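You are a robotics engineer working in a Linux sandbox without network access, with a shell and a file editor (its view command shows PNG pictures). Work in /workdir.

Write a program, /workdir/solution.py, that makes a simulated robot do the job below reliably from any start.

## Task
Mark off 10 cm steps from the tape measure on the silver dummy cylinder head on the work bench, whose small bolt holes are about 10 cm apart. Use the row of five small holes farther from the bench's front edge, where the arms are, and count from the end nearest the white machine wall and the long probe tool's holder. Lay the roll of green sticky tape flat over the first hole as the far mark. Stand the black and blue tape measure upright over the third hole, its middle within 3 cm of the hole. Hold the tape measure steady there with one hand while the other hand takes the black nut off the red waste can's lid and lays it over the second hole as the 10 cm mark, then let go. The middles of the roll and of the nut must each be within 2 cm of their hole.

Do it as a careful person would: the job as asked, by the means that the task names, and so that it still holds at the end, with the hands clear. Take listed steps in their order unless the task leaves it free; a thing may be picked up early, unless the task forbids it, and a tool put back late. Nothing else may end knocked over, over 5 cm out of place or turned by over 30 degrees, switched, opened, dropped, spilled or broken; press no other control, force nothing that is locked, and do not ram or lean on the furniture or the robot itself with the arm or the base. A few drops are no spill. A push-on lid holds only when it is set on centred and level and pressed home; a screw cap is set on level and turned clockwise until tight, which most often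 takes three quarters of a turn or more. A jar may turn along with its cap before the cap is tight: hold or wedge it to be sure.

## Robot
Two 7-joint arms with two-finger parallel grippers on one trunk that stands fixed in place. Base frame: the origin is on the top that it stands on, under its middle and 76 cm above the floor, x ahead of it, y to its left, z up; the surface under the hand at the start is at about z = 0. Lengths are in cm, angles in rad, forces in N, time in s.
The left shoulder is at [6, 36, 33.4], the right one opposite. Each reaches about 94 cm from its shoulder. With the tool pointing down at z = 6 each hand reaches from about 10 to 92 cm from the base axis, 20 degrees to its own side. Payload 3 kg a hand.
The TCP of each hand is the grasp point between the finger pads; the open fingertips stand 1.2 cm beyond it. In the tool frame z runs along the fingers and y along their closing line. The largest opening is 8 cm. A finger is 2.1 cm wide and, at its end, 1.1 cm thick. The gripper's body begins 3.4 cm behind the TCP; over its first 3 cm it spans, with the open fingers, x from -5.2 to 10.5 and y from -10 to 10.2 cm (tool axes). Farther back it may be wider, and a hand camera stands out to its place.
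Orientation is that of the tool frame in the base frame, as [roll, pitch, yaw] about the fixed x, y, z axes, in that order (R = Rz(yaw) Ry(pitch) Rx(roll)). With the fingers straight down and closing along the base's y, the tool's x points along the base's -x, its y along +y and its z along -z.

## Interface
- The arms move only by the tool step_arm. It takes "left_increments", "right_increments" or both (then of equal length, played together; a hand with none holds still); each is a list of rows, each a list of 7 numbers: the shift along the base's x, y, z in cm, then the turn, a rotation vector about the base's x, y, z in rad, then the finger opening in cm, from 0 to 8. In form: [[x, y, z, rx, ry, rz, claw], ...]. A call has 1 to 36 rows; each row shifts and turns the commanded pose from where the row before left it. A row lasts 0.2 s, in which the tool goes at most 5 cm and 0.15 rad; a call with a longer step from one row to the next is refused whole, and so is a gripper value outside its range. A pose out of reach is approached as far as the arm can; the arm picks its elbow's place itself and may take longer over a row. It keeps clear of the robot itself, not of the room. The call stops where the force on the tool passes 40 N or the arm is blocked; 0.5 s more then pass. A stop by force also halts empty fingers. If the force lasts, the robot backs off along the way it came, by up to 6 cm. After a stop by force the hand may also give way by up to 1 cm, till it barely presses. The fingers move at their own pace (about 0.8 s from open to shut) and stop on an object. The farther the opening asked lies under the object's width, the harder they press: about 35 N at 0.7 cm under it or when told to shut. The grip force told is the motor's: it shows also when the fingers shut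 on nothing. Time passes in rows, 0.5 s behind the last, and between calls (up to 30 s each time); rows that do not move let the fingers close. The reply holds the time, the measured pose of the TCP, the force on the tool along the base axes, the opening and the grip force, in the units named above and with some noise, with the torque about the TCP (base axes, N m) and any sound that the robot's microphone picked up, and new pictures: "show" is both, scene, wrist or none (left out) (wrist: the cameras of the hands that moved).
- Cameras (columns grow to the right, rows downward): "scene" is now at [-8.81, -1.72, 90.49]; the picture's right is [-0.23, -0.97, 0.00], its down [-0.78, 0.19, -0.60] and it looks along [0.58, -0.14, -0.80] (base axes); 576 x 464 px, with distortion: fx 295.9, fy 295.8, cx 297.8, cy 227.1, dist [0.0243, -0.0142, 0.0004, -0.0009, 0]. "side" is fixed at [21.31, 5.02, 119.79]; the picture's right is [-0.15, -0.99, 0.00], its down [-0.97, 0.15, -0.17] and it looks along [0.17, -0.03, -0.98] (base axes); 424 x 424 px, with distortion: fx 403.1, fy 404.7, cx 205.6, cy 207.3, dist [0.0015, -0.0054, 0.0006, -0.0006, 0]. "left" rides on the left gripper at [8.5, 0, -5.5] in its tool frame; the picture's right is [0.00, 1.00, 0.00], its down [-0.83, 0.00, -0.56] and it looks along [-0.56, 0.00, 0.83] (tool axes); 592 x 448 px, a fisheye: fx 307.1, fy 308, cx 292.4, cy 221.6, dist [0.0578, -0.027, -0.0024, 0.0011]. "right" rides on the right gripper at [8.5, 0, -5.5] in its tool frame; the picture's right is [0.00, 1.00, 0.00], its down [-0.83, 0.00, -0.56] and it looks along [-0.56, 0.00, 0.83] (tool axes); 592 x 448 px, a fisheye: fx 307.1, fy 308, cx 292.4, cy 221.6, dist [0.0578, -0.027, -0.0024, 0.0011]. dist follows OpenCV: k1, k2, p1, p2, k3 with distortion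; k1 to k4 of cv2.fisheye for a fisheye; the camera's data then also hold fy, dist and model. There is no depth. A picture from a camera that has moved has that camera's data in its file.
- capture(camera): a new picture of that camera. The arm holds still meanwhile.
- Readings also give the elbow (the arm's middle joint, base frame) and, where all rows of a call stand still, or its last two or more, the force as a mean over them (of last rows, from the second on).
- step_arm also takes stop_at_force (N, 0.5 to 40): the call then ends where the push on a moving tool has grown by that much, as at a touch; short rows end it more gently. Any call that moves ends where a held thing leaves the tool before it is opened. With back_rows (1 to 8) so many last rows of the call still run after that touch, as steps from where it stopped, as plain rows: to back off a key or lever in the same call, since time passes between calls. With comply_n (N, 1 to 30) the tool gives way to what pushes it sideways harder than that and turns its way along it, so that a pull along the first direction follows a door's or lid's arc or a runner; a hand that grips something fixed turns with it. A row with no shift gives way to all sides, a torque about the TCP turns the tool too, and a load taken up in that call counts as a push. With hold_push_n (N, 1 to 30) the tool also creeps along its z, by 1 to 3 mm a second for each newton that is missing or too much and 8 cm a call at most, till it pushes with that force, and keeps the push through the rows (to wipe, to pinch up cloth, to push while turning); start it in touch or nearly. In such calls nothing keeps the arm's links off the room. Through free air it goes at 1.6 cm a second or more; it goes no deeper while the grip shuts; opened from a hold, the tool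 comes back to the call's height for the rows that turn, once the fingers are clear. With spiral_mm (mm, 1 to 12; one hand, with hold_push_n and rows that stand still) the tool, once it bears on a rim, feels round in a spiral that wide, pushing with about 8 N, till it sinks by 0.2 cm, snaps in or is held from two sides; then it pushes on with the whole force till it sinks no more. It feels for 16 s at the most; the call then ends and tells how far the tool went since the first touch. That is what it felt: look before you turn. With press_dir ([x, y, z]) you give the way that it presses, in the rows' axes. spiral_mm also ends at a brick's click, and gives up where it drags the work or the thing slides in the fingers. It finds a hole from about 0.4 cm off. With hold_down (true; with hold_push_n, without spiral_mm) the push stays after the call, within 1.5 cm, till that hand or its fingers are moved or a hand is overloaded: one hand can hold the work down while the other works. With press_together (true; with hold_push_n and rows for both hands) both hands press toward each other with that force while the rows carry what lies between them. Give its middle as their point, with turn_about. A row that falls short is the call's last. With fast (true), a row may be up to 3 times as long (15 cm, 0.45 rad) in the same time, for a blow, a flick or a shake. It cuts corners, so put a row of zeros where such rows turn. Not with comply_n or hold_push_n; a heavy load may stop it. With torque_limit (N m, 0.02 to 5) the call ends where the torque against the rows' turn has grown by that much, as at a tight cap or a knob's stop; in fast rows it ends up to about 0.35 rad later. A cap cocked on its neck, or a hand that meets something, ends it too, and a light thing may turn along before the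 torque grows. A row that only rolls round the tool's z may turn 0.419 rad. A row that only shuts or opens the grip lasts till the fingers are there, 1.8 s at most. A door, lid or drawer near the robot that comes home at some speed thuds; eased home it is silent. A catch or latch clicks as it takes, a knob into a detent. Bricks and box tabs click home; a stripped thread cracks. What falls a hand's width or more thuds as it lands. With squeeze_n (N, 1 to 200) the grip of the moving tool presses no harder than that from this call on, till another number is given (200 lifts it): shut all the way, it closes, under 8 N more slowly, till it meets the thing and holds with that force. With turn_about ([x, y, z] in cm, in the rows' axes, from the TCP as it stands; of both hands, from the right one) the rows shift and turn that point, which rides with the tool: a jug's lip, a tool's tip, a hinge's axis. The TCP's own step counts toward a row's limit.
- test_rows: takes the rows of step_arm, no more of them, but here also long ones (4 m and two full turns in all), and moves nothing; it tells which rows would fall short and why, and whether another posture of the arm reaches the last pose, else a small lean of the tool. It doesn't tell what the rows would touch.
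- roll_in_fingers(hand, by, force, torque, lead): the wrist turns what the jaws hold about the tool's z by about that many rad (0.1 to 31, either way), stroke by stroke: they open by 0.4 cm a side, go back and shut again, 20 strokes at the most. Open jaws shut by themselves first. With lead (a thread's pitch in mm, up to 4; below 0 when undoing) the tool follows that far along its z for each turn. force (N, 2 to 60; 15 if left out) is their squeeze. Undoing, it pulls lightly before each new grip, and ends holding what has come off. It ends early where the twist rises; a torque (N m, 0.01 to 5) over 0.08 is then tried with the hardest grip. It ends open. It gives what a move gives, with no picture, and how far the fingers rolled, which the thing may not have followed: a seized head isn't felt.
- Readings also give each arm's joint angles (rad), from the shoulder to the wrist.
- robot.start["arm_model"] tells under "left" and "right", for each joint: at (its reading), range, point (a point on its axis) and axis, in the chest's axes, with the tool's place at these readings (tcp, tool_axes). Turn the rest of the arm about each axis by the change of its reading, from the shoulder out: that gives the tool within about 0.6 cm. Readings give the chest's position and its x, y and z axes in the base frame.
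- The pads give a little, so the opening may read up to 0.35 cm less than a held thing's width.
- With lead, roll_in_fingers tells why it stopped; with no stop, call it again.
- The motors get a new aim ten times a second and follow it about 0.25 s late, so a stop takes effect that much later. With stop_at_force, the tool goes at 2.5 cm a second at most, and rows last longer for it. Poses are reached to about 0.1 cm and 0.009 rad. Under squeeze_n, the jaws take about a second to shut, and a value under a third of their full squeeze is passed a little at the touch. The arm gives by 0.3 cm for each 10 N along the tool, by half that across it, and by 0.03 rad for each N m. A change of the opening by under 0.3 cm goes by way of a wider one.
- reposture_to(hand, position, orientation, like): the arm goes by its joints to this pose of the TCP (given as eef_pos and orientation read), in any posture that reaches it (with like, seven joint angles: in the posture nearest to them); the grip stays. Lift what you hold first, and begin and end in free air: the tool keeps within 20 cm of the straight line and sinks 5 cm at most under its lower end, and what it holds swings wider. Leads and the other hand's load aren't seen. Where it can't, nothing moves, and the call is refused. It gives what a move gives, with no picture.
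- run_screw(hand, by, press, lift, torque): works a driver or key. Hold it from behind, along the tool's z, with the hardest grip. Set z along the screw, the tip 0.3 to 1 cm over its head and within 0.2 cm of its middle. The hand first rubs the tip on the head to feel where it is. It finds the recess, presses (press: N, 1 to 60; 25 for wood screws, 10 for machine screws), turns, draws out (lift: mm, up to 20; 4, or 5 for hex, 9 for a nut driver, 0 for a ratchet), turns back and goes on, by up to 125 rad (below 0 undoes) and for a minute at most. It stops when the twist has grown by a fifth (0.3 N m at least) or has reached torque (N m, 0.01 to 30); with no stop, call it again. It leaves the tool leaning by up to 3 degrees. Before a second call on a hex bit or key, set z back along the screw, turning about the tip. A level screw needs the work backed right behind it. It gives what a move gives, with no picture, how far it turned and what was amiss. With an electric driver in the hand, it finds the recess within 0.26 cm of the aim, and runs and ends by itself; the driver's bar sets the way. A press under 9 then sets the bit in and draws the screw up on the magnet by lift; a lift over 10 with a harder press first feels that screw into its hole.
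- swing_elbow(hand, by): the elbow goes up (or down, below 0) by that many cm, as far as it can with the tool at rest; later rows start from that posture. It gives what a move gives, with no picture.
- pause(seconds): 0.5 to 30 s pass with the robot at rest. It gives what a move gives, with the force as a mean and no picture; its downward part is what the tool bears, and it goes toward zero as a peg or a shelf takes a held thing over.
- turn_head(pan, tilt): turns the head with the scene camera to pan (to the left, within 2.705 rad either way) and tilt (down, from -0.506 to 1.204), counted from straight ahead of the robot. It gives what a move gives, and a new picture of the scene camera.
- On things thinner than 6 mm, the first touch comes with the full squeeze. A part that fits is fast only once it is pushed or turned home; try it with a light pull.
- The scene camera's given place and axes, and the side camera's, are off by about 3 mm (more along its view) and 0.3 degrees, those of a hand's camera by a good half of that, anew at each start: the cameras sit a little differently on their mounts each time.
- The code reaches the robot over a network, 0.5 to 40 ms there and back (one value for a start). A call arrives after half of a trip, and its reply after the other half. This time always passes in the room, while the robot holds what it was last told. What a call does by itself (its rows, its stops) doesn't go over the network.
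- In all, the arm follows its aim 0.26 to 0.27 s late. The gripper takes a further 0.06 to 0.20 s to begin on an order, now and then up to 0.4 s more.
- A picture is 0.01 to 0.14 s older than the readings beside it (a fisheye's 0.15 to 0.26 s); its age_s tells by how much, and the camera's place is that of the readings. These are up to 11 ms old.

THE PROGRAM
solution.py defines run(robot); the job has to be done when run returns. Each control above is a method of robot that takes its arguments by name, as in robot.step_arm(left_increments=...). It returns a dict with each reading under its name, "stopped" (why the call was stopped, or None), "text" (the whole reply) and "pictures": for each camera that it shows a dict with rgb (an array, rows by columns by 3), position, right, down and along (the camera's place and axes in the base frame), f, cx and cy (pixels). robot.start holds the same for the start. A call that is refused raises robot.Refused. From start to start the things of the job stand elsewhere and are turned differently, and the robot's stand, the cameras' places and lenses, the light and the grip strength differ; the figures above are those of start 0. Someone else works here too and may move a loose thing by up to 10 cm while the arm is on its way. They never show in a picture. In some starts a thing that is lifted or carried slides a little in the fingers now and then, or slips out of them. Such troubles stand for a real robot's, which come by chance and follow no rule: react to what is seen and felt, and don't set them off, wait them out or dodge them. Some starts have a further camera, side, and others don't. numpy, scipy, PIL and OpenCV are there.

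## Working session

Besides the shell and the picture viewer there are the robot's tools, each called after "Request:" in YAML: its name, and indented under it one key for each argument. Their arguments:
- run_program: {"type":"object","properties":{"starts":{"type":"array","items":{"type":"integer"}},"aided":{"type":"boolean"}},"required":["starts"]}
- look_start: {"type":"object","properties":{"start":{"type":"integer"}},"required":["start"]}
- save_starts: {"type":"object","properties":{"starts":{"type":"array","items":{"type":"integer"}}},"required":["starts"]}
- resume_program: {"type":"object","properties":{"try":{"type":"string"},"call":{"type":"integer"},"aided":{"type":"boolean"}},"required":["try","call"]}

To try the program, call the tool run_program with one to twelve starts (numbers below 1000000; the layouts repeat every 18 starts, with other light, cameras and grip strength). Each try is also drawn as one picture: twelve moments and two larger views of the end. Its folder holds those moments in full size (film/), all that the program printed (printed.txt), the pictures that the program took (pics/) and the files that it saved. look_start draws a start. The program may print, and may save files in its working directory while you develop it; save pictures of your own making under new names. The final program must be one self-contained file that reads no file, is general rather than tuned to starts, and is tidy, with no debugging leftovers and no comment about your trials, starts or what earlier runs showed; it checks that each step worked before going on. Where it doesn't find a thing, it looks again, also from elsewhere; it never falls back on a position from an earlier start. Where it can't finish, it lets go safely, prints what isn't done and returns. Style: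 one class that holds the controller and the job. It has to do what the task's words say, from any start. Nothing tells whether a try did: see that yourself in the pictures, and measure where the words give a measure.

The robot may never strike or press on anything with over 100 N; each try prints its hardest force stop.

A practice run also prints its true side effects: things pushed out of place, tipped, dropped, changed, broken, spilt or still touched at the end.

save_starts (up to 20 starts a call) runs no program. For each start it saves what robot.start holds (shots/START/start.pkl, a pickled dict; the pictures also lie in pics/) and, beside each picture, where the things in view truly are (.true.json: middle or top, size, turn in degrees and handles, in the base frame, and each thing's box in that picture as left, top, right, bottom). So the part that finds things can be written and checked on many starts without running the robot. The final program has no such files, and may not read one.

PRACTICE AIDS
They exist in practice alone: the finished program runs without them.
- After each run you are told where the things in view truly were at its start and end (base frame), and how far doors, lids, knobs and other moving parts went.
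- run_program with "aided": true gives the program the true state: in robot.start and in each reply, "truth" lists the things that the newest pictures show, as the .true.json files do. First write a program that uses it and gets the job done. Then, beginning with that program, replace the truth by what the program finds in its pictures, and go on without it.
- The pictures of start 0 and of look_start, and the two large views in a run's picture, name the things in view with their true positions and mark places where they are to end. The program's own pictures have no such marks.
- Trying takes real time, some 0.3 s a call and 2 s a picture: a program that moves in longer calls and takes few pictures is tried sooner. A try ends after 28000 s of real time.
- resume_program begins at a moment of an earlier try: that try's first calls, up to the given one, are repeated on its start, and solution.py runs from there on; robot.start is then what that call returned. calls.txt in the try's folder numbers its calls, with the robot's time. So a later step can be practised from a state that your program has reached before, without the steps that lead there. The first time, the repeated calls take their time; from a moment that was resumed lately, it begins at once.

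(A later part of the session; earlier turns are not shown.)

```bash
cd /workdir && cat -n solution.py | sed -n 480,900p
```

```text
   480	    """The controller of both arms and the marking job."""
   481	
   482	    def __init__(self, robot):
   483	        self.robot = robot
   484	        self.troubles = (Trouble, robot.Refused)
   485	        self.state = dict(robot.start)
   486	        self.arms = {hand: self.read_arm(robot.start, hand) for hand in HANDS}
   487	        self.aim = {hand: self.measured(hand) for hand in HANDS}
   488	        self.claw = {hand: 8.0 for hand in HANDS}
   489	        self.shell = np.vstack([box_balls(*box) for box in HAND_BOXES] + [HAND_BALLS])
   490	        self.head = None          # the first hole; x across the rows, y along them to the left
   491	        self.can = None
   492	        self.seen = {}            # thing: its place when last seen
   493	        self.clues = {}           # thing: the point where it was last known to be
   494	        self.held = {}            # hand: its load, whose place is in the tool frame
   495	        self.unlaid = set(HOLE_OF)
   496	        self.steadying = False    # whether the right hand holds the tape measure steady
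   497	        self.inspected = False
   498	        self.failures = 0         # steps that have failed since a thing was last gripped
   499	        self.mover = "right"
   500	        self.attempt = None       # the pose that the present step hangs on
   501	        self.shunned = []         # poses that did not serve
   502	
   503	    # ---- Moving ----
   504	
   505	    def measured(self, hand):
   506	        axes = Rotation.from_euler("xyz", self.state[hand + "_orientation"]).as_matrix()
   507	        pose = pose_of(self.state[hand + "_eef_pos"], axes)
   508	        pose[3] = usable_yaw(hand, pose[3])
   509	        return pose
   510	
   511	    def joints(self, hand):
   512	        return np.array(self.state[hand + "_joint angles"], float)
   513	
   514	    def opening(self, hand):
   515	        return self.state[hand + "_gripper_width"]
   516	
   517	    def rows(self, hand, poses):
   518	        rows = []
   519	        for before, after in zip([self.aim[hand], *poses], poses):
   520	            turn = Rotation.from_matrix(tool_axes(after) @ tool_axes(before).T).as_rotvec()
   521	            rows.append(np.r_[after[:3] - before[:3], turn, self.claw[hand]].tolist())
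   522	        return rows
   523	
   524	    def play(self, hand, poses, **options):
   525	        """Takes the hand through the poses, one to a row. Tells why it was stopped, or None."""
   526	        self.mover = hand
   527	        for first in range(0, len(poses), 36):
   528	            part = poses[first:first + 36]
   529	            reply = self.robot.step_arm(**{hand + "_increments": self.rows(hand, part)}, **options)
   530	            self.state.update(reply)
   531	            self.aim[hand] = self.measured(hand) if reply["stopped"] else part[-1]
   532	            self.check_load(hand)
   533	            if reply["stopped"]:
   534	                return reply["stopped"]
   535	        return None
   536	
   537	    def check_load(self, hand):
   538	        if hand in self.held and self.opening(hand) < 0.5 * self.held[hand].width:
   539	            thing = self.held.pop(hand).thing
   540	            self.clues[thing], self.attempt = self.aim[hand][:3], None
   541	            raise Trouble(f"the {thing} slipped out of the {hand} hand")
   542	
   543	    def move(self, hand, *way, pace=3.5):
   544	        """Goes smoothly through the poses, at most pace cm to a row, and comes to rest."""
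   545	        poses, start = [], self.aim[hand]
   546	        for goal in way:
   547	            span = max(np.linalg.norm(goal[:3] - start[:3]) / pace,
   548	                       np.linalg.norm(goal[3:] - start[3:]) / 6.0)
   549	            if span > 1e-3:
   550	                share = np.linspace(0, 1, int(1.5 * span) + 3)[1:]
   551	                poses += [start + (goal - start) * s * s * (3 - 2 * s) for s in share]
   552	            start = goal
   553	        stopped = self.play(hand, poses + [start] * 2)
   554	        if stopped:
   555	            raise Trouble(f"the {hand} arm {stopped}")
   556	        self.aim[hand] = np.r_[self.measured(hand)[:3], start[3:]]
   557	        if np.linalg.norm(self.aim[hand] - start) > 0.8:
   558	            self.aim[hand] = self.measured(hand)
   559	            raise Trouble(f"the {hand} hand fell short of its goal")
   560	
   561	    def feel(self, hand, goal, pace=0.12, force=3.0):
   562	        """Creeps to the pose and stops at a touch. Tells whether there was one."""
   563	        start = self.aim[hand]
   564	        count = int(np.linalg.norm((goal - start) / SWING) / pace) + 1
   565	        poses = [start + (goal - start) * s for s in np.linspace(0, 1, count + 1)[1:]]
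   566	        return self.play(hand, poses, stop_at_force=force) is not None
   567	
   568	    def set_claw(self, hand, opening):
   569	        if opening != self.claw[hand]:
   570	            self.claw[hand] = float(opening)
   571	            self.play(hand, [self.aim[hand]] * 3)
   572	
   573	    def travel(self, hand, goal):
   574	        if abs(goal - self.aim[hand]).max() < 0.5:
   575	            return
   576	        way = self.route(hand, goal)
   577	        if way is None:
   578	            raise Trouble(f"the {hand} hand has no clear way")
   579	        self.move(hand, *way)
   580	
   581	    def rest(self, hand, posture):
   582	        """Takes the open hand to its place over the bench and the arm into a posture."""
   583	        self.travel(hand, REST[hand])
   584	        self.set_claw(hand, 8.0)
   585	        self.state.update(self.robot.reposture_to(
   586	            hand=hand, position=self.state[hand + "_eef_pos"],
   587	            orientation=self.state[hand + "_orientation"], like=list(posture)))
   588	        self.aim[hand] = self.measured(hand)
   589	
   590	    def free_hands(self):
   591	        return [hand for hand in HANDS
   592	                if hand not in self.held and not (self.steadying and hand == "right")]
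   593	
   594	    # ---- Keeping clear ----
   595	
   596	    @staticmethod
   597	    def read_arm(start, hand):
   598	        model, chest = start["arm_model"][hand], np.array(start["chest axes"], float)
   599	        axes = np.array(model["axis"]) @ chest
   600	        return {"at": np.array(model["at"]), "range": np.array(model["range"]).T,
   601	                "points": np.array(model["point"]) @ chest + start["chest position"],
   602	                "axes": axes / np.linalg.norm(axes, axis=1, keepdims=True),
   603	                "tcp": np.array(model["tcp"]) @ chest + start["chest position"],
   604	                "tool": (np.array(model["tool_axes"]) @ chest).T}
   605	
   606	    def chain(self, hand, joints):
   607	        """For each posture: the points and axes of the arm's joints, and the place of its tool."""
   608	        arm, points, axes = self.arms[hand], [], []
   609	        turn, shift = np.tile(np.eye(3), (len(joints), 1, 1)), 0.0
   610	        for point, axis, angle in zip(arm["points"], arm["axes"], (joints - arm["at"]).T):
   611	            points.append(turn @ point + shift)
   612	            axes.append(turn @ axis)
   613	            turn = turn @ spin(axis, angle)
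   614	            shift = points[-1] - turn @ point
   615	        return np.stack(points, 1), np.stack(axes, 1), turn @ arm["tcp"] + shift, turn @ arm["tool"]
   616	
   617	    def follow(self, hand, joints, poses):
   618	        """The postures for nearby poses with the least joint motion, and which are in reach."""
   619	        wanted, (low, high) = tool_axes(poses), self.arms[hand]["range"]
   620	        for _ in range(3):
   621	            points, axes, tcp, tool = self.chain(hand, joints)
   622	            error = np.c_[(poses[:, :3] - tcp) / 100, np.cross(tool, wanted, axis=1).sum(2) / 2]
   623	            jacobian = np.concatenate([np.cross(axes, tcp[:, None] - points) / 100, axes], 2)
   624	            square = jacobian.swapaxes(1, 2) @ jacobian + 1e-5 * np.eye(6)
   625	            step = jacobian @ np.linalg.solve(square, error[..., None])
   626	            joints = np.clip(joints + step[..., 0], low + 0.02, high - 0.02)
   627	        return joints, np.abs(error).max(1) < 1e-3
   628	
   629	    def joint_room(self, hand, joints):
   630	        low, high = self.arms[hand]["range"]
   631	        return np.minimum(joints - low, high - joints).min(1)
   632	
   633	    def hand_balls(self, hand, opening=None, tips=True):
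   634	        """The hand and what it holds, in the tool frame."""
   635	        opening = self.claw[hand] if opening is None else opening
   636	        if hand in self.held and tips:
   637	            opening = self.held[hand].width
   638	        balls = [self.shell, finger_balls(FINGER_ROOT, opening)]
   639	        if tips:
   640	            balls.append(finger_balls(FINGER_TIP, opening))
   641	            if hand in self.held:
   642	                thing, (middle, axes), _ = self.held[hand]
   643	                load = box_balls(-HALF[thing], HALF[thing], 0.3)
   644	                balls.append(with_radii(load[:, :3] @ axes.T + middle, load[:, 3]))
   645	        return np.vstack(balls)
   646	
   647	    def arm_balls(self, hand, joints):
   648	        points, axes, tcp, tool = self.chain(hand, joints)
   649	        wrist, elbow = points[:, 4:5], points[:, 3:4]
   650	        along = axes[:, 4:5] * np.sign((axes[:, 4:5] * (elbow - wrist)).sum(2, keepdims=True))
   651	        side = axes[:, 5:6] * (1 if hand == "right" else -1)
   652	        middles = [wrist + FOREARM[:, :1] * along + FOREARM[:, 1:2] * side,
   653	                   elbow + np.array([[-6], [0], [6]]) * axes[:, 3:4],
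   654	                   elbow + np.array([[0.25], [0.5]]) * (points[:, 1:2] - elbow),
   655	                   (wrist + (tcp - 20.7 * tool[..., 2])[:, None]) / 2]
   656	        radii = np.r_[FOREARM[:, 2], [6.3] * 5, 5.2] + ARM_MARGIN
   657	        return with_radii(np.concatenate(middles, 1), radii)
   658	
   659	    def other_arm(self, hand):
   660	        other = other_hand(hand)
   661	        return np.vstack([carried(self.hand_balls(other), self.aim[other]),
   662	                          self.arm_balls(other, self.joints(other)[None])[0]])
   663	
   664	    def dish(self, points):
   665	        """Height of the lid's dish under the points."""
   666	        radius = np.linalg.norm(points[..., :2] - self.can, axis=-1)
   667	        return np.minimum(DISH_Z + DISH_SLOPE * np.maximum(radius - DISH_R, 0), RIM_Z)
   668	
   669	    def floor_under(self, points):
   670	        """Height of the surface under the points."""
   671	        floor = np.zeros(points.shape[:-1])
   672	        for thing in {BAR, SPONGE} & set(self.seen):
   673	            middle, axes = self.seen[thing]
   674	            over = (abs((points - middle) @ axes) < HALF[thing])[..., :2].all(-1)
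   675	            floor = np.where(over, 2 * HALF[thing][2], floor)
   676	        if self.head is not None:
   677	            u, v, _ = np.moveaxis((points - self.head.middle) @ self.head.axes, -1, 0)
   678	            near, far, right, left, top = FURNITURE[0]
   679	            floor = np.where((near < u) & (u < far) & (right < v) & (v < left), top, floor)
   680	        if self.can is not None:
   681	            over_lid = np.linalg.norm(points[..., :2] - self.can, axis=-1) < LID_R
   682	            floor = np.where(over_lid, self.dish(points), floor)
   683	        return floor
   684	
   685	    def fall_risk(self, points):
   686	        """How hard a thing that fell from each point would land, and how hard to get at it would be."""
   687	        floor = self.floor_under(points)
   688	        fall = points[..., 2] - floor
   689	        cramped = np.clip(5.5 - self.room_gaps(points + (5.5 - fall)[..., None] * UP), 0, 4)
   690	        over_bores = (points - self.head.middle) @ self.head.axes[:, 0] < -1
   691	        return 0.03 * fall + 0.1 * cramped ** 2 + (floor == PLATE_Z) * (0.15 * fall + 1.6 * over_bores)
   692	
   693	    def room_gaps(self, points, ignore=None):
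   694	        """The distance from each point to the robot's mast, the bench and all on it but one thing."""
   695	        x, y, z = np.moveaxis(points, -1, 0)
   696	        gaps = [outside(x - MAST_AHEAD, abs(y) - MAST_SIDE), z]
   697	        if self.head is not None:
   698	            u, v, _ = np.moveaxis((points - self.head.middle) @ self.head.axes, -1, 0)
   699	            gaps += [outside(np.maximum(near - u, u - far), np.maximum(right - v, v - left), z - top)
   700	                     for near, far, right, left, top in FURNITURE]
   701	        if self.can is not None:
   702	            u, v = x - self.can[0], y - self.can[1]
   703	            radius = np.hypot(u, v)
   704	            gaps.append(outside(radius - LID_R - 0.2, z - self.dish(points)))
   705	            ears = outside(abs(u) - 3.0, abs(v) - LID_R - 2.4, abs(z - 25.5) - 3.4)
   706	            gaps.append(np.maximum(ears, LID_R - radius))
   707	        for thing, (middle, axes) in self.seen.items():
   708	            if thing != ignore:
   709	                u, v, w = np.moveaxis(abs((points - middle) @ axes), -1, 0)
   710	                a, b, c = HALF[thing]
   711	                gaps.append(outside(np.hypot(u, v) - a, w - c) if thing in (ROLL, POT)
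   712	                            else outside(u - a, v - b, w - c))
   713	        return reduce(np.minimum, gaps)
   714	
   715	    def clearance(self, balls, other, ignore=None):
   716	        """For each set of balls, the least distance to the room and to the other arm."""
   717	        points = balls[..., :3]
   718	        gaps = self.room_gaps(points, ignore)
   719	        if other is not None:
   720	            between = (cdist(points.reshape(-1, 3), other[:, :3]) - other[:, 3]).min(1)
   721	            gaps = np.minimum(gaps, between.reshape(gaps.shape))
   722	        return (gaps - balls[..., 3]).min(-1)
   723	
   724	    def sweep(self, hand, ways, joints, balls=None, other=None, ignore=None):
   725	        """For each way: its least gap, how cramped it is in all, and the posture at its end."""
   726	        least, cramp = np.full(len(ways), np.inf), np.zeros(len(ways))
   727	        joints = np.broadcast_to(joints, (len(ways), 7))
   728	        for start, goal in zip(ways.swapaxes(0, 1), ways.swapaxes(0, 1)[1:]):
   729	            lengths = np.linalg.norm((goal - start) / SWING, axis=1)
   730	            count = int(lengths.max() / 2.5) + 1
   731	            for step in range(count + 1):
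   732	                poses = start + (goal - start) * step / count
   733	                joints, reached = self.follow(hand, joints, poses)
   734	                gaps = np.where(reached, 1.0 + 20 * self.joint_room(hand, joints), -5.0)
   735	                if balls is not None:
   736	                    body = np.concatenate([carried(balls, poses), self.arm_balls(hand, joints)], 1)
   737	                    gaps = np.minimum(gaps, self.clearance(body, other, ignore))
   738	                least = np.minimum(least, gaps)
   739	                cost = np.maximum(ROOMY - gaps, 0) ** 2
   740	                if hand in self.held:
   741	                    cost += self.fall_risk(poses[:, :3])
   742	                cramp += cost * lengths / count * (1 if 0 < step < count else 0.5)
   743	        return least, cramp, joints
   744	
   745	    def in_reach(self, hand, way):
   746	        """Asks the robot whether it can take the hand along the way."""
   747	        reply = self.robot.test_rows(**{hand + "_increments": self.rows(hand, way)})
   748	        return "every row is in reach" in reply["text"]
   749	
   750	    def route(self, hand, goal, balls=None, then=()):
   751	        """A short, low way to the goal with room to spare, or None."""
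   752	        def judged(ways):
   753	            gaps, cramp, _ = self.sweep(hand, ways, joints, balls, other)
   754	            length = np.linalg.norm(np.diff(ways, axis=1) / SWING, axis=2).sum(1)
   755	            return cramp + 50 * np.maximum(1 - gaps, 0) + 0.05 * length, gaps, cramp
   756	
   757	        start = shifted(self.aim[hand], (hand in self.held) * LIFT * UP)
   758	        joints, other = self.joints(hand), self.other_arm(hand)
   759	        balls = self.hand_balls(hand) if balls is None else balls
   760	        ways = np.array(list(plain_ways(start, goal, sideways=hand in self.held)))
   761	        costs, gaps, cramp = judged(ways)
   762	        best = costs.argmin()
   763	        way, gap = ways[best], gaps[best]
   764	        if cramp[best] > 3 or gap < 1.2:
   765	            nudges = np.zeros((16, 6, 6))
   766	            nudges[:, 1:5, :4] = np.eye(16).reshape(16, 4, 4) * (4, 4, 3, 12)
   767	            bend = climb(lambda bends, _: -judged(way + bends.reshape(-1, 6, 6))[0],
   768	                         nudges.reshape(16, -1), rounds=12, count=72)
   769	            ways = np.array([way, way + bend.reshape(6, 6)])
   770	            costs, gaps, _ = judged(ways)
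   771	            way, gap = ways[costs.argmin()], gaps[costs.argmin()]
   772	        now = self.sweep(hand, np.array([[start, start]]), joints, balls, other)[0][0]
   773	        if gap > min(0.3, now - 0.15) and self.in_reach(hand, [*way, *then]):
   774	            return way
   775	        return None
   776	
   777	    def back_off(self, hand):
   778	        """Creeps back along the fingers or straight up, whichever has more room, if either has any."""
   779	        start = self.aim[hand]
   780	        ways = np.array([[backed(start, length), shifted(start, length * UP)] for length in (3, 6)])
   781	        body = self.hand_balls(hand, tips=False)
   782	        gaps = self.sweep(hand, ways.swapaxes(0, 1), self.joints(hand), body, self.other_arm(hand))[0]
   783	        gaps = np.minimum(gaps, 1.0)
   784	        if gaps.max() > 0:
   785	            self.feel(hand, ways[1, gaps.argmax()], pace=0.5, force=8.0)
   786	
   787	    def rate(self, hand, thing, choices, start, joints, other):
   788	        """The best choice that leaves room for the arm: its cost, its index and a posture near it."""
   789	        costs, poses, hovers, opening = choices
   790	        costs = costs + 0.003 * abs(poses[:, 3] - start[3])
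   791	        for pose in self.shunned:
   792	            costs = costs + 2.0 * (np.linalg.norm((poses - pose) / (3, 3, 3, 25, 15, 15), axis=1) < 1)
   793	        body, tips = self.hand_balls(hand, opening, tips=False), finger_balls(FINGER_TIP, opening)
   794	        best = (np.inf, None, None)
   795	        for part in np.array_split(np.argsort(costs), len(costs) // 120 + 1):
   796	            part = part[costs[part] < best[0] - 0.1]
   797	            if not len(part):
   798	                break
   799	            tip_gaps = self.clearance(carried(tips, shifted(poses[part], 0.6 * UP)), other, thing)
   800	            gaps = self.clearance(carried(body, poses[part]), other, thing)
   801	            least = costs[part] + 2 * np.maximum(0.6 - tip_gaps, 0)
   802	            hopeful = (tip_gaps > 0.2) & (least + self.tightness(gaps) < best[0] - 0.1)
   803	            part, least = part[hopeful], least[hopeful]
   804	            if len(part):
   805	                ways = np.stack(np.broadcast_arrays(start, hovers[part]), 1)
   806	                reach, _, postures = self.sweep(hand, ways, joints)
   807	                ways = np.stack([hovers[part], poses[part], backed(poses[part], HOVER)], 1)
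   808	                gaps, _, postures = self.sweep(hand, ways, postures, body, other, thing)
   809	                rates = least + self.tightness(np.minimum(gaps, reach))
   810	                if rates.min() < best[0]:
   811	                    best = (rates.min(), part[rates.argmin()], postures[rates.argmin()])
   812	        return best
   813	
   814	    @staticmethod
   815	    def tightness(gaps):
   816	        costs = 1.5 * np.maximum(1 - gaps, 0) + 0.5 * np.maximum(ROOMY - gaps, 0)
   817	        return np.where(gaps > 0.1, costs, np.inf)
   818	
   819	    def choose(self, hand, thing, choices):
   820	        """The best pose at the thing that the hand can get to, and the way to hover over it."""
   821	        for _ in range(3):
   822	            _, index, _ = self.rate(hand, thing, choices, self.aim[hand], self.joints(hand),
   823	                                    self.other_arm(hand))
   824	            if index is None:
   825	                break
   826	            self.attempt = pose = choices.poses[index]
   827	            way = self.route(hand, choices.hovers[index], self.hand_balls(hand, choices.opening), [pose])
   828	            if way is not None:
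   829	                return pose, way
   830	            self.shunned.append(pose)
   831	        raise Trouble(f"the {hand} hand has no room at the {thing}")
   832	
   833	    # ---- Seeing ----
   834	
   835	    def look(self, hand):
   836	        """A view through the hand's camera, blanked where it shows the hand itself."""
   837	        picture = self.robot.capture(camera=hand)["pictures"][hand]
   838	        position = np.array(picture["position"])
   839	        axes = np.array([picture["right"], picture["down"], picture["along"]]).T
   840	        view = View(position, axes, (picture["f"], picture["fy"]), (picture["cx"], picture["cy"]),
   841	                    picture["dist"], colour_maps(picture["rgb"]))
   842	        hidden = np.ones(view.maps.shape[1:], np.uint8)
   843	        hidden[2:int(picture["cy"] + picture["fy"] / 2), 2:-2] = 0
   844	        balls = np.vstack([finger_balls(box, self.opening(hand)) for box in (FINGER_TIP, FINGER_ROOT)])
   845	        for side in (-1, 1):
   846	            finger = carried(balls[side * balls[:, 1] > 0], self.measured(hand))[:, :3]
   847	            hull = cv2.convexHull(np.int32(np.column_stack(pixels(view, (finger - position) @ axes))))
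   848	            cv2.fillConvexPoly(hidden, hull, 1)
   849	            cv2.polylines(hidden, [hull], True, 1, 30)
   850	        view.maps[:, hidden > 0] = np.nan
   851	        return view
   852	
   853	    def in_view(self, view, points):
   854	        """Which points show in the picture, with neither the head nor the can before them."""
   855	        columns, rows = np.clip(pixels(view, (points - view.position) @ view.axes), 0,
   856	                                np.array(view.maps.shape)[2:0:-1, None] - 1).astype(int)
   857	        lines = points + np.linspace(0.03, 0.9, 20)[:, None, None] * (view.position - points)
   858	        return np.isfinite(view.maps[0, rows, columns]) & (lines[..., 2] > self.floor_under(lines)).all(0)
   859	
   860	    def guesses(self, thing, view, around, reach):
   861	        """The few resting places near a point at which the picture looks most like the thing."""
   862	        edges, postures, slack = LOOKS[thing][:3]
   863	        steps = np.arange(-reach, reach, 1.5 * slack)
   864	        spots = np.stack(np.meshgrid(around[0] + steps, around[1] + steps, 0.0), -1).reshape(-1, 3)
   865	        spots[:, 2] = self.floor_under(spots)
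   866	        spots = spots[(spots[:, 0] > 15) & self.in_view(view, spots + 2 * HALF[thing][2] * UP)]
   867	        if not len(spots):
   868	            return
   869	        lifts = [extent(thing, -axes[2]) * UP for axes in postures]
   870	        scores = np.array([match(view, edges[::1 + len(edges) // 80], spots + lift, axes[None], slack)
   871	                           for axes, lift in zip(postures, lifts)])
   872	        for _ in range(8):
   873	            posture, spot = np.unravel_index(scores.argmax(), scores.shape)
   874	            yield Place(spots[spot] + lifts[posture], postures[posture])
   875	            near = np.linalg.norm(spots - spots[spot], axis=1) < 4 * slack
   876	            scores[:, near] -= 0.06
   877	            scores[posture, near] = -1
   878	
   879	    def find(self, thing, view, around, reach):
   880	        """Notes and returns the place where the view shows the thing near a point, or None."""
   881	        def fitted(place, loose):
   882	            score, place = fit(view, LOOKS[thing], place, loose)
   883	            if loose:
   884	                foot = place.middle - extent(thing, -place.axes[2]) * UP
   885	                sunk, afloat = self.floor_under(foot) - foot[2], self.room_gaps(foot)
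   886	                score -= 0.11 if thing == NUT else 0.04
   887	                score -= 0.2 * max(sunk - 0.3, 0) + 0.1 * max(afloat - 0.3, 0)
   888	            if thing == NUT and self.floor_under(place.middle) == PLATE_Z:
   889	                score -= HOLE_LIKENESS
   890	            if thing == TAPE:
   891	                score -= 0.15 * abs(place.axes[2, 0]) + 0.03 * (1 - place.axes[2, 2])
   892	            if last and apart(place.middle, last[0].middle) < 1.5:
   893	                score += 0.04
   894	            return score, place
   895	
   896	        last = [self.seen.pop(thing)] if thing in self.seen else []
   897	        fits = sorted((fitted(place, loose) for place in [*last, *self.guesses(thing, view, around, reach)]
   898	                       for loose in range(1 + (thing in HOLE_OF))), key=lambda found: -found[0])
   899	        if thing in HOLE_OF:
   900	            fits += [fitted(place, True) for _, place in fits[:3]]
```

```bash
cd /workdir && cat -n solution.py | sed -n 900,1320p
```

```text
   900	            fits += [fitted(place, True) for _, place in fits[:3]]
   901	        score, place = max(fits, key=lambda found: found[0], default=(0, None))
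   902	        if score > LOOKS[thing].enough:
   903	            self.seen[thing], self.clues[thing] = place, place.middle
   904	        return self.seen.get(thing)
   905	
   906	    def sight(self, thing, hand):
   907	        """Looks again at a thing that was last seen near the hand."""
   908	        return self.find(thing, self.look(hand), self.seen[thing].middle, 12)
   909	
   910	    def lookouts(self, thing, hand, spot, distance):
   911	        """Poses from which the hand's camera sees a spot at a slant."""
   912	        yaw, lean, farther = combinations(np.arange(0, 360, 20), (-20, -6, 6, 18), (0, 4, 8))
   913	        poses = np.c_[np.tile(spot, (len(yaw), 1)), usable_yaw(hand, yaw), lean, 0 * yaw]
   914	        poses = backed(poses, distance + farther[:, None])
   915	        cameras = poses[:, :3] + tool_axes(poses) @ CAMERA
   916	        lines = spot + np.linspace(0.15, 0.9, 12)[:, None, None] * (cameras - spot)
   917	        blind = self.room_gaps(lines, thing).min(0) < 0.5
   918	        return Choices(0.02 * abs(lean - 6) + 0.1 * farther + 3 * blind, poses, poses, self.claw[hand])
   919	
   920	    def look_at(self, thing, spot, distance):
   921	        """A view of a spot by the nearest free hand that can get there, or None."""
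   922	        for hand in sorted(self.free_hands(), key=lambda hand: apart(self.aim[hand], spot)):
   923	            with suppress(Trouble):
   924	                self.move(hand, *self.choose(hand, thing, self.lookouts(thing, hand, spot, distance))[1])
   925	                self.set_claw(hand, 8.0)
   926	                return self.look(hand)
   927	        return None
   928	
   929	    def search(self, thing):
   930	        """Looks for a thing from place after place, outward from where it was last known to be."""
   931	        distance, reach = 8 + 4 * HALF[thing][0], 9 + 3 * HALF[thing][0]
   932	        clue = self.clues.get(thing, self.hole(thing) + 15 * AHEAD)
   933	        spots = np.column_stack([*combinations(*[np.arange(-90, 91, 3)] * 2, 0)]) + clue
   934	        spots[:, 2] = self.floor_under(spots) + HALF[thing][2]
   935	        spots = spots[(abs(spots[:, 0] - 47) < 27) & (self.room_gaps(spots + 5 * UP) > 0)]
   936	        odds = 1 / (1 + (np.linalg.norm((spots - clue)[:, :2], axis=1) / 6) ** 3)
   937	        for _ in range(MOST_LOOKS):
   938	            spot = spots[odds.argmax()]
   939	            view = self.look_at(thing, spot, distance)
   940	            offsets = np.linalg.norm(spots - spot, axis=1)
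   941	            odds[offsets < 5] *= 0.7 if view else 0.05
   942	            if view:
   943	                if self.find(thing, view, spot, reach):
   944	                    return
   945	                odds[(offsets < reach) & self.in_view(view, spots)] *= 0.15
   946	                self.shunned.append(self.attempt)
   947	        raise GiveUp(f"the {thing} is nowhere to be seen")
   948	
   949	    def survey(self):
   950	        """Finds the head, the can and the things round them from high over the bench."""
   951	        views = {}
   952	        for hand in HANDS:
   953	            self.rest(hand, ELBOW_IN[hand])
   954	        for shift in ((0, 0, 0), (0, 8, 2), (0, -10, 2), (5, 0, 6)):
   955	            for hand, things in (("left", (CAN, POT, SPONGE, ROLL)), ("right", (HEAD, BAR, TAPE))):
   956	                missing = [thing for thing in things if thing not in self.seen]
   957	                if missing:
   958	                    self.travel(hand, shifted(REST[hand], shift))
   959	                    views[hand] = self.look(hand)
   960	                for thing in missing:
   961	                    self.find(thing, views[hand], self.aim[hand], 40)
   962	        for thing in (HEAD, CAN):
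   963	            if thing not in self.seen:
   964	                raise GiveUp(f"the {thing} is nowhere to be seen")
   965	        self.head, self.can = self.seen.pop(HEAD), self.seen.pop(CAN).middle[:2]
   966	        self.clues[NUT] = np.r_[self.can, DISH_Z]
   967	        self.find(NUT, views["left"], self.can, LID_R)
   968	
   969	    # ---- Taking and putting ----
   970	
   971	    def hole(self, thing):
   972	        return self.head.middle - HOLE_OF[thing] * PITCH * self.head.axes[:, 1]
   973	
   974	    def on_lid(self, thing):
   975	        return self.clues[thing][2] > DISH_Z - 1 and apart(self.clues[thing], self.can) < LID_R
   976	
   977	    def grips(self, thing, hand, place):
   978	        """The ways to grip a thing as it rests, such that it can be set down again."""
   979	        lines, opening, leans, twists, slants, _, _ = GRIPS[thing]
   980	        directions = lines[:, :3] @ place.axes.T
   981	        line, lean, twist, slant, share = combinations(
   982	            np.flatnonzero(abs(directions[:, 2]) < 0.6), leans, twists, slants, (0, 0.55, 1, -0.55))
   983	        (x, y, z), (play, costs) = directions[line].T, lines[line, 4:].T
   984	        yaw = usable_yaw(hand, np.degrees(np.arctan2(-x, y)) + twist)
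   985	        side = np.degrees(np.arcsin(z)) + slant
   986	        poses = np.c_[np.tile(place.middle, (len(yaw), 1)), yaw, lean, side]
   987	        tools = tool_axes(poses)
   988	        back = PAD + np.maximum(extent(thing, -tools[..., 2] @ place.axes) - THROAT + play / 2, 0)
   989	        poses = shifted(poses, (share * play)[:, None] * tools[..., 0] - back[:, None] * tools[..., 2])
   990	        tips = carried(finger_balls(FINGER_TIP, 2 * HALF[thing][1] + 0.5), poses)
   991	        floor = np.maximum(self.floor_under(tips[..., :3]), place.middle[2] - extent(thing, -place.axes[2]))
   992	        rise = np.maximum((floor - tips[..., 2] + tips[..., 3]).max(1) + 0.3 * (thing != NUT), 0)
   993	        poses = shifted(poses, rise[:, None] * UP)
   994	        needs, landing = landing_leans(thing, tools.swapaxes(1, 2) @ place.axes)
   995	        costs = (costs + 0.012 * abs(lean) + 0.1 * abs(side) + 0.06 * abs(slant) + 0.005 * twist ** 2
   996	                 + 0.003 * abs(yaw) + 0.6 * abs(share * play) + 1.6 * rise / HALF[thing][2]
   997	                 + (landing + 0.04 * np.maximum(abs(needs) - 20, 0)).min(1))
   998	        return Choices(np.where(rise < 1.6, costs, np.inf), poses, backed(poses, HOVER), opening)
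   999	
  1000	    @staticmethod
  1001	    def holds(thing, hand, place):
  1002	        """The ways to hold the standing tape measure that leave the second hole free."""
  1003	        lean, yaw = combinations((12, 15, 18), usable_yaw(hand, heading_of(place.axes) % 180))
  1004	        poses = np.c_[place.middle + 1.5 * UP - 0.8 * turned(yaw)[..., 0], yaw, lean, 0 * yaw]
  1005	        return Choices(0.1 * abs(lean - 18), poses, backed(poses, HOVER), 6.0)
  1006	
  1007	    @staticmethod
  1008	    def touches(thing, hand, place):
  1009	        """The ways to set shut fingertips on top of a thing, or into the hole of the lying roll."""
  1010	        yaw, lean, side = combinations(np.arange(0, 360, 15), *[np.arange(-30, 31, 10)] * 2)
  1011	        poses = np.c_[np.zeros((len(yaw), 3)), usable_yaw(hand, yaw), lean, side]
  1012	        tips = carried(finger_balls(FINGER_TIP, 0.0), poses)
  1013	        level = tips[..., 2:3].min(1) + (0.7 if thing == ROLL else 0.1)
  1014	        sunk = tips[..., 2] < level
  1015	        contact = np.c_[(tips[..., :2] * sunk[..., None]).sum(1) / sunk.sum(1, keepdims=True), level]
  1016	        poses = shifted(poses, place.middle + extent(thing, place.axes[2]) * UP - contact)
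  1017	        return Choices(0.03 * np.hypot(lean, side), poses, backed(poses, HOVER), 0.0)
  1018	
  1019	    def landings(self, hand, load, spot):
  1020	        """The ways to set a load down on a spot; the tape measure is to stand along the row."""
  1021	        thing, (middle, axes), _ = load
  1022	        leans, costs = landing_leans(thing, axes)
  1023	        side, turn, share = combinations(np.flatnonzero(np.isfinite(costs)), np.arange(0, 360, 5),
  1024	                                         np.linspace(-1, 1, 9))
  1025	        yaw = usable_yaw(hand, heading_of(self.head.axes) + turn)
  1026	        lean = leans[side] + share * GRIPS[thing].tip
  1027	        poses = np.c_[np.tile(spot, (len(yaw), 1)), yaw, lean, 0 * yaw]
  1028	        tools = tool_axes(poses)
  1029	        landed = tools @ axes
  1030	        poses = shifted(poses, extent(thing, -landed[:, 2])[:, None] * UP - tools @ middle)
  1031	        costs = costs[side] + 2.5 * abs(share) + 0.03 * np.maximum(abs(lean) - 20, 0)
  1032	        costs += 0.02 * abs(yaw + 90) if self.steadying else 0.003 * abs(yaw)
  1033	        if thing == TAPE:
  1034	            askew = np.arccos(np.minimum(abs(landed[..., 0] @ self.head.axes[:, 1]), 1))
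  1035	            costs += np.minimum(6 * askew, 3) + 2 * np.maximum(landed[:, 0, 2], 0)
  1036	        return Choices(costs, poses, shifted(poses, LIFT * UP), parting(load))
  1037	
  1038	    def prospect(self, thing, hand, ways, start, joints):
  1039	        """The cost of getting at a thing from a stance and, with a grip, of taking it to its hole."""
  1040	        other = self.other_arm(hand) if self.steadying else None
  1041	        choices = ways(thing, hand, self.seen[thing])
  1042	        cost, index, joints = self.rate(hand, thing, choices, start, joints, other)
  1043	        if index is None or not choices.opening:
  1044	            return cost
  1045	        landings = self.landings(hand, load_of(thing, self.seen[thing], choices.poses[index]),
  1046	                                 self.hole(thing))
  1047	        return cost + min(self.rate(hand, thing, landings, choices.hovers[index], joints, other)[0], 20)
  1048	
  1049	    def make_ready(self, thing, ways):
  1050	        """Returns the hand that suits the thing best, in its best posture, or None if none has room."""
  1051	        stances = [(hand, posture) for hand in self.free_hands()
  1052	                   for posture in (None, ELBOW_IN[hand], ELBOW_OUT[hand])]
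  1053	        costs = [(self.prospect(thing, hand, ways, self.aim[hand], self.joints(hand)) if posture is None
  1054	                  else self.prospect(thing, hand, ways, REST[hand], np.array(posture)) + 0.3)
  1055	                 + (hand == "left") for hand, posture in stances]
  1056	        if np.isinf(min(costs)):
  1057	            return None
  1058	        hand, posture = stances[int(np.argmin(costs))]
  1059	        if other_hand(hand) in self.free_hands():
  1060	            self.travel(other_hand(hand), ASIDE[other_hand(hand)])
  1061	        if posture is not None:
  1062	            self.rest(hand, posture)
  1063	        return hand
  1064	
  1065	    def approach(self, thing, hand, ways):
  1066	        """Brings the fingers just over the thing, following it if it has been moved."""
  1067	        for attempt in range(TRIES):
  1068	            place = self.seen[thing]
  1069	            choices = ways(thing, hand, place)
  1070	            chosen, way = self.choose(hand, thing, choices)
  1071	            self.set_claw(hand, choices.opening)
  1072	            self.move(hand, *way)
  1073	            pose, along = chosen, tool_axes(chosen)[:, 2]
  1074	            depth = (chosen[:3] - place.middle) @ along + extent(thing, -along @ place.axes) + TIP
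  1075	            for back in (HOVER, max(depth + 1, LIFT if choices.opening else 2.5 * LIFT)):
  1076	                self.move(hand, backed(pose, back), pace=1.5)
  1077	                now = self.sight(thing, hand)
  1078	                if now is None or has_moved(thing, place, now, 1 + attempt / 3):
  1079	                    self.move(hand, backed(pose, HOVER))
  1080	                    break
  1081	                pose = shifted(chosen, now.middle - place.middle)
  1082	            else:
  1083	                self.move(hand, backed(pose, back), pace=1.0)
  1084	                return pose
  1085	            if now is None:
  1086	                raise Trouble(f"the {thing} is no longer where it was")
  1087	        raise Trouble(f"the {thing} doesn't stay in one place")
  1088	
  1089	    def pinch_nut(self, hand):
  1090	        """Shuts the fingers low on the nut. While they sit on its corners, turns it and tries anew."""
  1091	        self.set_claw(hand, NUT_CLEAR)
  1092	        self.feel(hand, shifted(self.aim[hand], -0.8 * UP), pace=0.06, force=2.5)
  1093	        self.move(hand, shifted(self.aim[hand], 0.06 * UP))
  1094	        self.set_claw(hand, 0.0)
  1095	        start, body = self.aim[hand], self.hand_balls(hand, NUT_CLEAR, tips=False)
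  1096	        strokes = np.array([[start, start + (0, 0, 0, turn, 0, 0)] for turn in (-12, 12)])
  1097	        gaps = self.sweep(hand, strokes, self.joints(hand), body, self.other_arm(hand), NUT)[0]
  1098	        for _ in range(4):
  1099	            if gaps.max() > 0 and NUT_FLATS < self.opening(hand) < NUT_CLEAR:
  1100	                self.feel(hand, strokes[gaps.argmax(), 1], pace=0.3, force=5.0)
  1101	                self.set_claw(hand, NUT_CLEAR)
  1102	                self.move(hand, start)
  1103	                self.set_claw(hand, 0.0)
  1104	
  1105	    def clasp(self, thing, hand):
  1106	        """Shuts the fingers. Returns the thing as a load if they sit squarely on it, else None."""
  1107	        if thing == NUT:
  1108	            self.pinch_nut(hand)
  1109	        self.set_claw(hand, 0.0)
  1110	        load = load_of(thing, self.seen[thing], self.measured(hand))
  1111	        return load if 0.96 * load.width - 0.4 < self.opening(hand) < 1.09 * load.width else None
  1112	
  1113	    def deepen(self, hand, load):
  1114	        """Slides the nut to the flat middle of the lid, where the fingers get lower, and takes it anew."""
  1115	        way = np.array([self.aim[hand], np.r_[self.can, self.aim[hand][2:]]])
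  1116	        body = self.hand_balls(hand, load.width, tips=False)
  1117	        if self.sweep(hand, way[None], self.joints(hand), body, ignore=NUT)[0] < 0.3:
  1118	            return load
  1119	        self.feel(hand, way[1], pace=0.2, force=5.0)
  1120	        self.seen[NUT] = place_of(load, self.measured(hand))
  1121	        return self.clasp(NUT, hand)
  1122	
  1123	    def grip(self, thing, hand, ways):
  1124	        """Closes the hand on the thing where it rests, and returns it as a load."""
  1125	        pose, opening, load = self.approach(thing, hand, ways), self.claw[hand], None
  1126	        if thing == NUT:
  1127	            self.feel(hand, shifted(pose, UP), pace=0.25)
  1128	            self.feel(hand, shifted(pose, -0.5 * UP), pace=0.08, force=2.5)
  1129	        else:
  1130	            self.feel(hand, pose, pace=0.25, force=4.0)
  1131	        if self.aim[hand][2] < pose[2] + max(0.6, 0.3 * HALF[thing][2]):
  1132	            load = self.clasp(thing, hand)
  1133	        if load and thing == NUT and self.on_lid(NUT):
  1134	            load = self.deepen(hand, load)
  1135	        if load is None:
  1136	            self.set_claw(hand, opening)
  1137	            self.move(hand, backed(self.aim[hand], HOVER), pace=1.5)
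  1138	            raise Trouble(f"the fingers missed the {thing}")
  1139	        self.failures = 0
  1140	        return load
  1141	
  1142	    def draw_out(self, thing, hand):
  1143	        """Slides a thing over the bench toward more room, with the shut fingertips."""
  1144	        pose = self.approach(thing, hand, self.touches)
  1145	        middle = self.seen[thing].middle
  1146	        shifts = np.vstack([np.c_[ring(length, 16), np.zeros(16)] for length in (3, 5, 7)])
  1147	        ends = shifted(np.tile(pose, (len(shifts), 1)), shifts)
  1148	        ways = np.stack(np.broadcast_arrays(pose, ends, shifted(ends, HOVER * UP)), 1)
  1149	        gaps = self.sweep(hand, ways, self.joints(hand), self.hand_balls(hand, tips=False),
  1150	                          self.other_arm(hand), thing)[0]
  1151	        rim = middle + np.c_[ring(HALF[thing][0], 12), np.zeros(12)]
  1152	        trail = rim + np.linspace(0.25, 1, 4)[:, None, None, None] * shifts[:, None]
  1153	        scrape = np.maximum(0.3 - self.room_gaps(trail, thing), 0).max((0, 2))
  1154	        room = sum(self.room_gaps(middle + shifts + height * UP, thing) for height in (5, 11))
  1155	        shift = shifts[np.argmax(room - 8 * scrape - 50 * np.maximum(0.2 - gaps, 0))]
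  1156	        if self.feel(hand, shifted(pose, -0.2 * UP), force=2.5):
  1157	            self.move(hand, shifted(self.aim[hand], -0.15 * UP))
  1158	        self.feel(hand, shifted(self.aim[hand], shift), pace=0.3, force=10.0)
  1159	        self.clues[thing] = middle + (self.aim[hand] - pose)[:3]
  1160	        self.move(hand, shifted(self.aim[hand], HOVER * UP), pace=1.5)
  1161	
  1162	    def put(self, hand, spot):
  1163	        """Carries the held thing to the spot, lowers it till it rests there and lets go."""
  1164	        load = self.held[hand]
  1165	        pose, way = self.choose(hand, load.thing, self.landings(hand, load, spot))
  1166	        self.move(hand, *way, pace=2.5)
  1167	        self.feel(hand, shifted(pose, UP), pace=0.25)
  1168	        self.set_down(hand, shifted(pose, -2 * UP))
  1169	
  1170	    def set_down(self, hand, lowest):
  1171	        """Lowers the load till it sinks no more, opens the fingers and draws them back."""
  1172	        for _ in range(TRIES):
  1173	            before = self.aim[hand][2]
  1174	            if not self.feel(hand, lowest, pace=0.1) or before - self.aim[hand][2] < 0.1:
  1175	                break
  1176	        load = self.held.pop(hand)
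  1177	        self.seen[load.thing] = place_of(load, self.measured(hand))
  1178	        self.clues[load.thing] = self.seen[load.thing].middle
  1179	        self.set_claw(hand, parting(load))
  1180	        self.move(hand, backed(self.aim[hand], HOVER), pace=1.5)
  1181	
  1182	    def put_back(self, hand):
  1183	        """Returns the load to where it was taken from, or else sets it down under the hand."""
  1184	        thing = self.held[hand].thing
  1185	        spot = self.clues[thing] - HALF[thing][2] * UP
  1186	        with suppress(Trouble):
  1187	            self.put(hand, spot)
  1188	        if hand in self.held:
  1189	            self.set_down(hand, shifted(self.aim[hand], -self.aim[hand][2] * UP))
  1190	
  1191	    # ---- The job ----
  1192	
  1193	    def in_place(self, thing):
  1194	        """Tells whether the thing was laid and is seen to rest over its hole the right way up."""
  1195	        if thing in self.unlaid or thing not in self.seen:
  1196	            return False
  1197	        middle, axes = self.seen[thing]
  1198	        squareness = abs(axes[2, 2])
  1199	        if thing == TAPE:
  1200	            squareness = min(axes[2, 2], abs(axes[:, 0] @ self.head.axes[:, 1]))
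  1201	        return (apart(middle, self.hole(thing)) < 0.7 * TOLERANCE[thing] and squareness > 0.95
  1202	                and abs(middle[2] - PLATE_Z - HALF[thing][2]) < 1.2)
  1203	
  1204	    def bring(self, thing, offset=0.0):
  1205	        """Takes the thing, puts it over its hole or that far beyond, and looks where it lies."""
  1206	        self.inspected = False
  1207	        hand = self.make_ready(thing, self.grips)
  1208	        if hand is None:
  1209	            if self.clues[thing][2] < PLATE_Z and (hand := self.make_ready(thing, self.touches)):
  1210	                self.draw_out(thing, hand)
  1211	            del self.seen[thing]
  1212	            raise Trouble(f"there was no room to grip the {thing}")
  1213	        self.held[hand] = self.grip(thing, hand, self.grips)
  1214	        del self.seen[thing]
  1215	        self.unlaid.add(thing)
  1216	        self.put(hand, self.hole(thing) + offset * self.head.axes[:, 0])
  1217	        place = self.sight(thing, hand)
  1218	        if not offset and (place is None or apart(place.middle, self.hole(thing)) < 0.5 * TOLERANCE[thing]):
  1219	            self.unlaid.remove(thing)
  1220	
  1221	    def steady_tape(self):
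  1222	        self.travel("left", ASIDE["left"])
  1223	        self.rest("right", ELBOW_OUT["right"])
  1224	        self.grip(TAPE, "right", self.holds)
  1225	        self.steadying = True
  1226	
  1227	    def release_tape(self):
  1228	        """Lets go of the tape measure once the other hand is out of the way."""
  1229	        with suppress(Trouble):
  1230	            self.travel("left", REST["left"])
  1231	        self.steadying = False
  1232	        self.set_claw("right", 6.0)
  1233	        self.move("right", backed(self.aim["right"], HOVER), pace=1.5)
  1234	
  1235	    def inspect(self):
  1236	        """Looks over all three marks."""
  1237	        self.travel("right", np.r_[self.hole(NUT) + 18 * UP, 0, 0, 0])
  1238	        view = self.look("right")
  1239	        for thing in HOLE_OF:
  1240	            self.find(thing, view, self.hole(thing), 12)
  1241	        self.inspected = True
  1242	
  1243	    def missing(self):
  1244	        return [thing for thing in HOLE_OF if not self.in_place(thing)]
  1245	
  1246	    def step(self):
  1247	        """Does the first part of the job that isn't done."""
  1248	        missing = self.missing()
  1249	        stranded = missing == [NUT] and self.failures > 2 and not self.on_lid(NUT)
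  1250	        if self.steadying and (missing != [NUT] or stranded or self.opening("right") < HALF[TAPE][1]):
  1251	            self.release_tape()
  1252	        elif not missing:
  1253	            self.inspect()
  1254	        elif missing[0] not in self.seen:
  1255	            self.search(missing[0])
  1256	        elif stranded:
  1257	            self.bring(NUT, offset=3.0)
  1258	        elif missing == [NUT] and not self.steadying:
  1259	            self.steady_tape()
  1260	        else:
  1261	            self.bring(missing[0])
  1262	
  1263	    def recover(self):
  1264	        """After a trouble: shuns the pose that failed and gets the hand empty and clear."""
  1265	        hand = self.mover
  1266	        if self.attempt is not None:
  1267	            self.shunned.append(self.attempt)
  1268	        if hand in self.held:
  1269	            self.put_back(hand)
  1270	        elif hand in self.free_hands() and self.room_gaps(self.aim[hand][:3]) < 10:
  1271	            self.back_off(hand)
  1272	
  1273	    def work(self):
  1274	        self.survey()
  1275	        for _ in range(MOST_STEPS):
  1276	            if self.inspected and not self.missing():
  1277	                return
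  1278	            if self.failures > MOST_FAILURES:
  1279	                break
  1280	            self.attempt = None
  1281	            try:
  1282	                self.step()
  1283	            except self.troubles as trouble:
  1284	                print(f"Trying again: {trouble}.")
  1285	                self.failures += 1
  1286	                with suppress(*self.troubles):
  1287	                    self.recover()
  1288	        raise GiveUp("too many tries have failed")
  1289	
  1290	    def withdraw(self):
  1291	        """Lets go of all that the hands hold and takes them clear."""
  1292	        for hand in list(self.held):
  1293	            with suppress(*self.troubles):
  1294	                self.put_back(hand)
  1295	        with suppress(*self.troubles):
  1296	            if self.steadying:
  1297	                self.release_tape()
  1298	        for hand in HANDS:
  1299	            with suppress(*self.troubles):
  1300	                self.travel(hand, REST[hand])
  1301	
  1302	    def run(self):
  1303	        try:
  1304	            self.work()
  1305	        except (GiveUp, *self.troubles) as reason:
  1306	            print(f"Giving up: {reason}.")
  1307	        self.withdraw()
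  1308	        for thing in self.missing():
  1309	            print(f"Not done: the {thing} isn't seen over hole {HOLE_OF[thing] + 1}.")
  1310	        if not self.missing():
  1311	            print("Done: the roll, the nut and the tape measure mark the first three holes.")
  1312	
  1313	
  1314	def run(robot):
  1315	    Marker(robot).run()
```

```bash
cd /workdir && cp solution.py final_v7.py && awk 'length>108' solution.py | wc -l && python3 -m pyflakes solution.py 2>&1 | head; cat ends.py
```

```text
0
python3.13: No module named pyflakes
import numpy as np
# start, head_y, roll, tape, nut (true end places as reported)
D=[(40,-21.7,(37.7,-1.6),(37.7,-20.7),(37.5,-11.2)),(41,-26.7,(37.8,-6.4),(37.4,-25.6),(37.7,-16.2)),(42,-26.7,(37.6,-6.5),(37.7,-25.6),(37.6,-16.0)),
(43,-26.7,(37.5,-6.3),(38.0,-26.0),(37.9,-15.7)),(44,-26.7,(37.5,-6.5),(37.8,-25.3),(37.6,-16.1)),(45,-26.7,(38.0,-6.5),(37.6,-25.7),(37.7,-16.1)),
(46,-21.7,(37.6,-1.3),(37.4,-20.4),(37.6,-11.1)),(47,-26.7,(37.7,-6.7),(37.6,-25.9),(37.4,-16.0)),(48,-21.7,(37.7,-1.3),(37.1,-20.5),(37.3,-11.1)),
(49,-26.7,(37.8,-6.6),(37.9,-25.9),(37.9,-16.2)),(50,-26.7,(37.6,-6.4),(37.7,-25.4),(37.6,-16.0)),(51,-31.7,(37.7,-11.5),(37.7,-30.7),(37.7,-20.9))]
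for s,h,*P in D: print(s,*['%.2f'%np.hypot(p[0]-37.5,p[1]-(h+20.3-9.55*k)) for p,k in zip(P,(0,2,1))])
```

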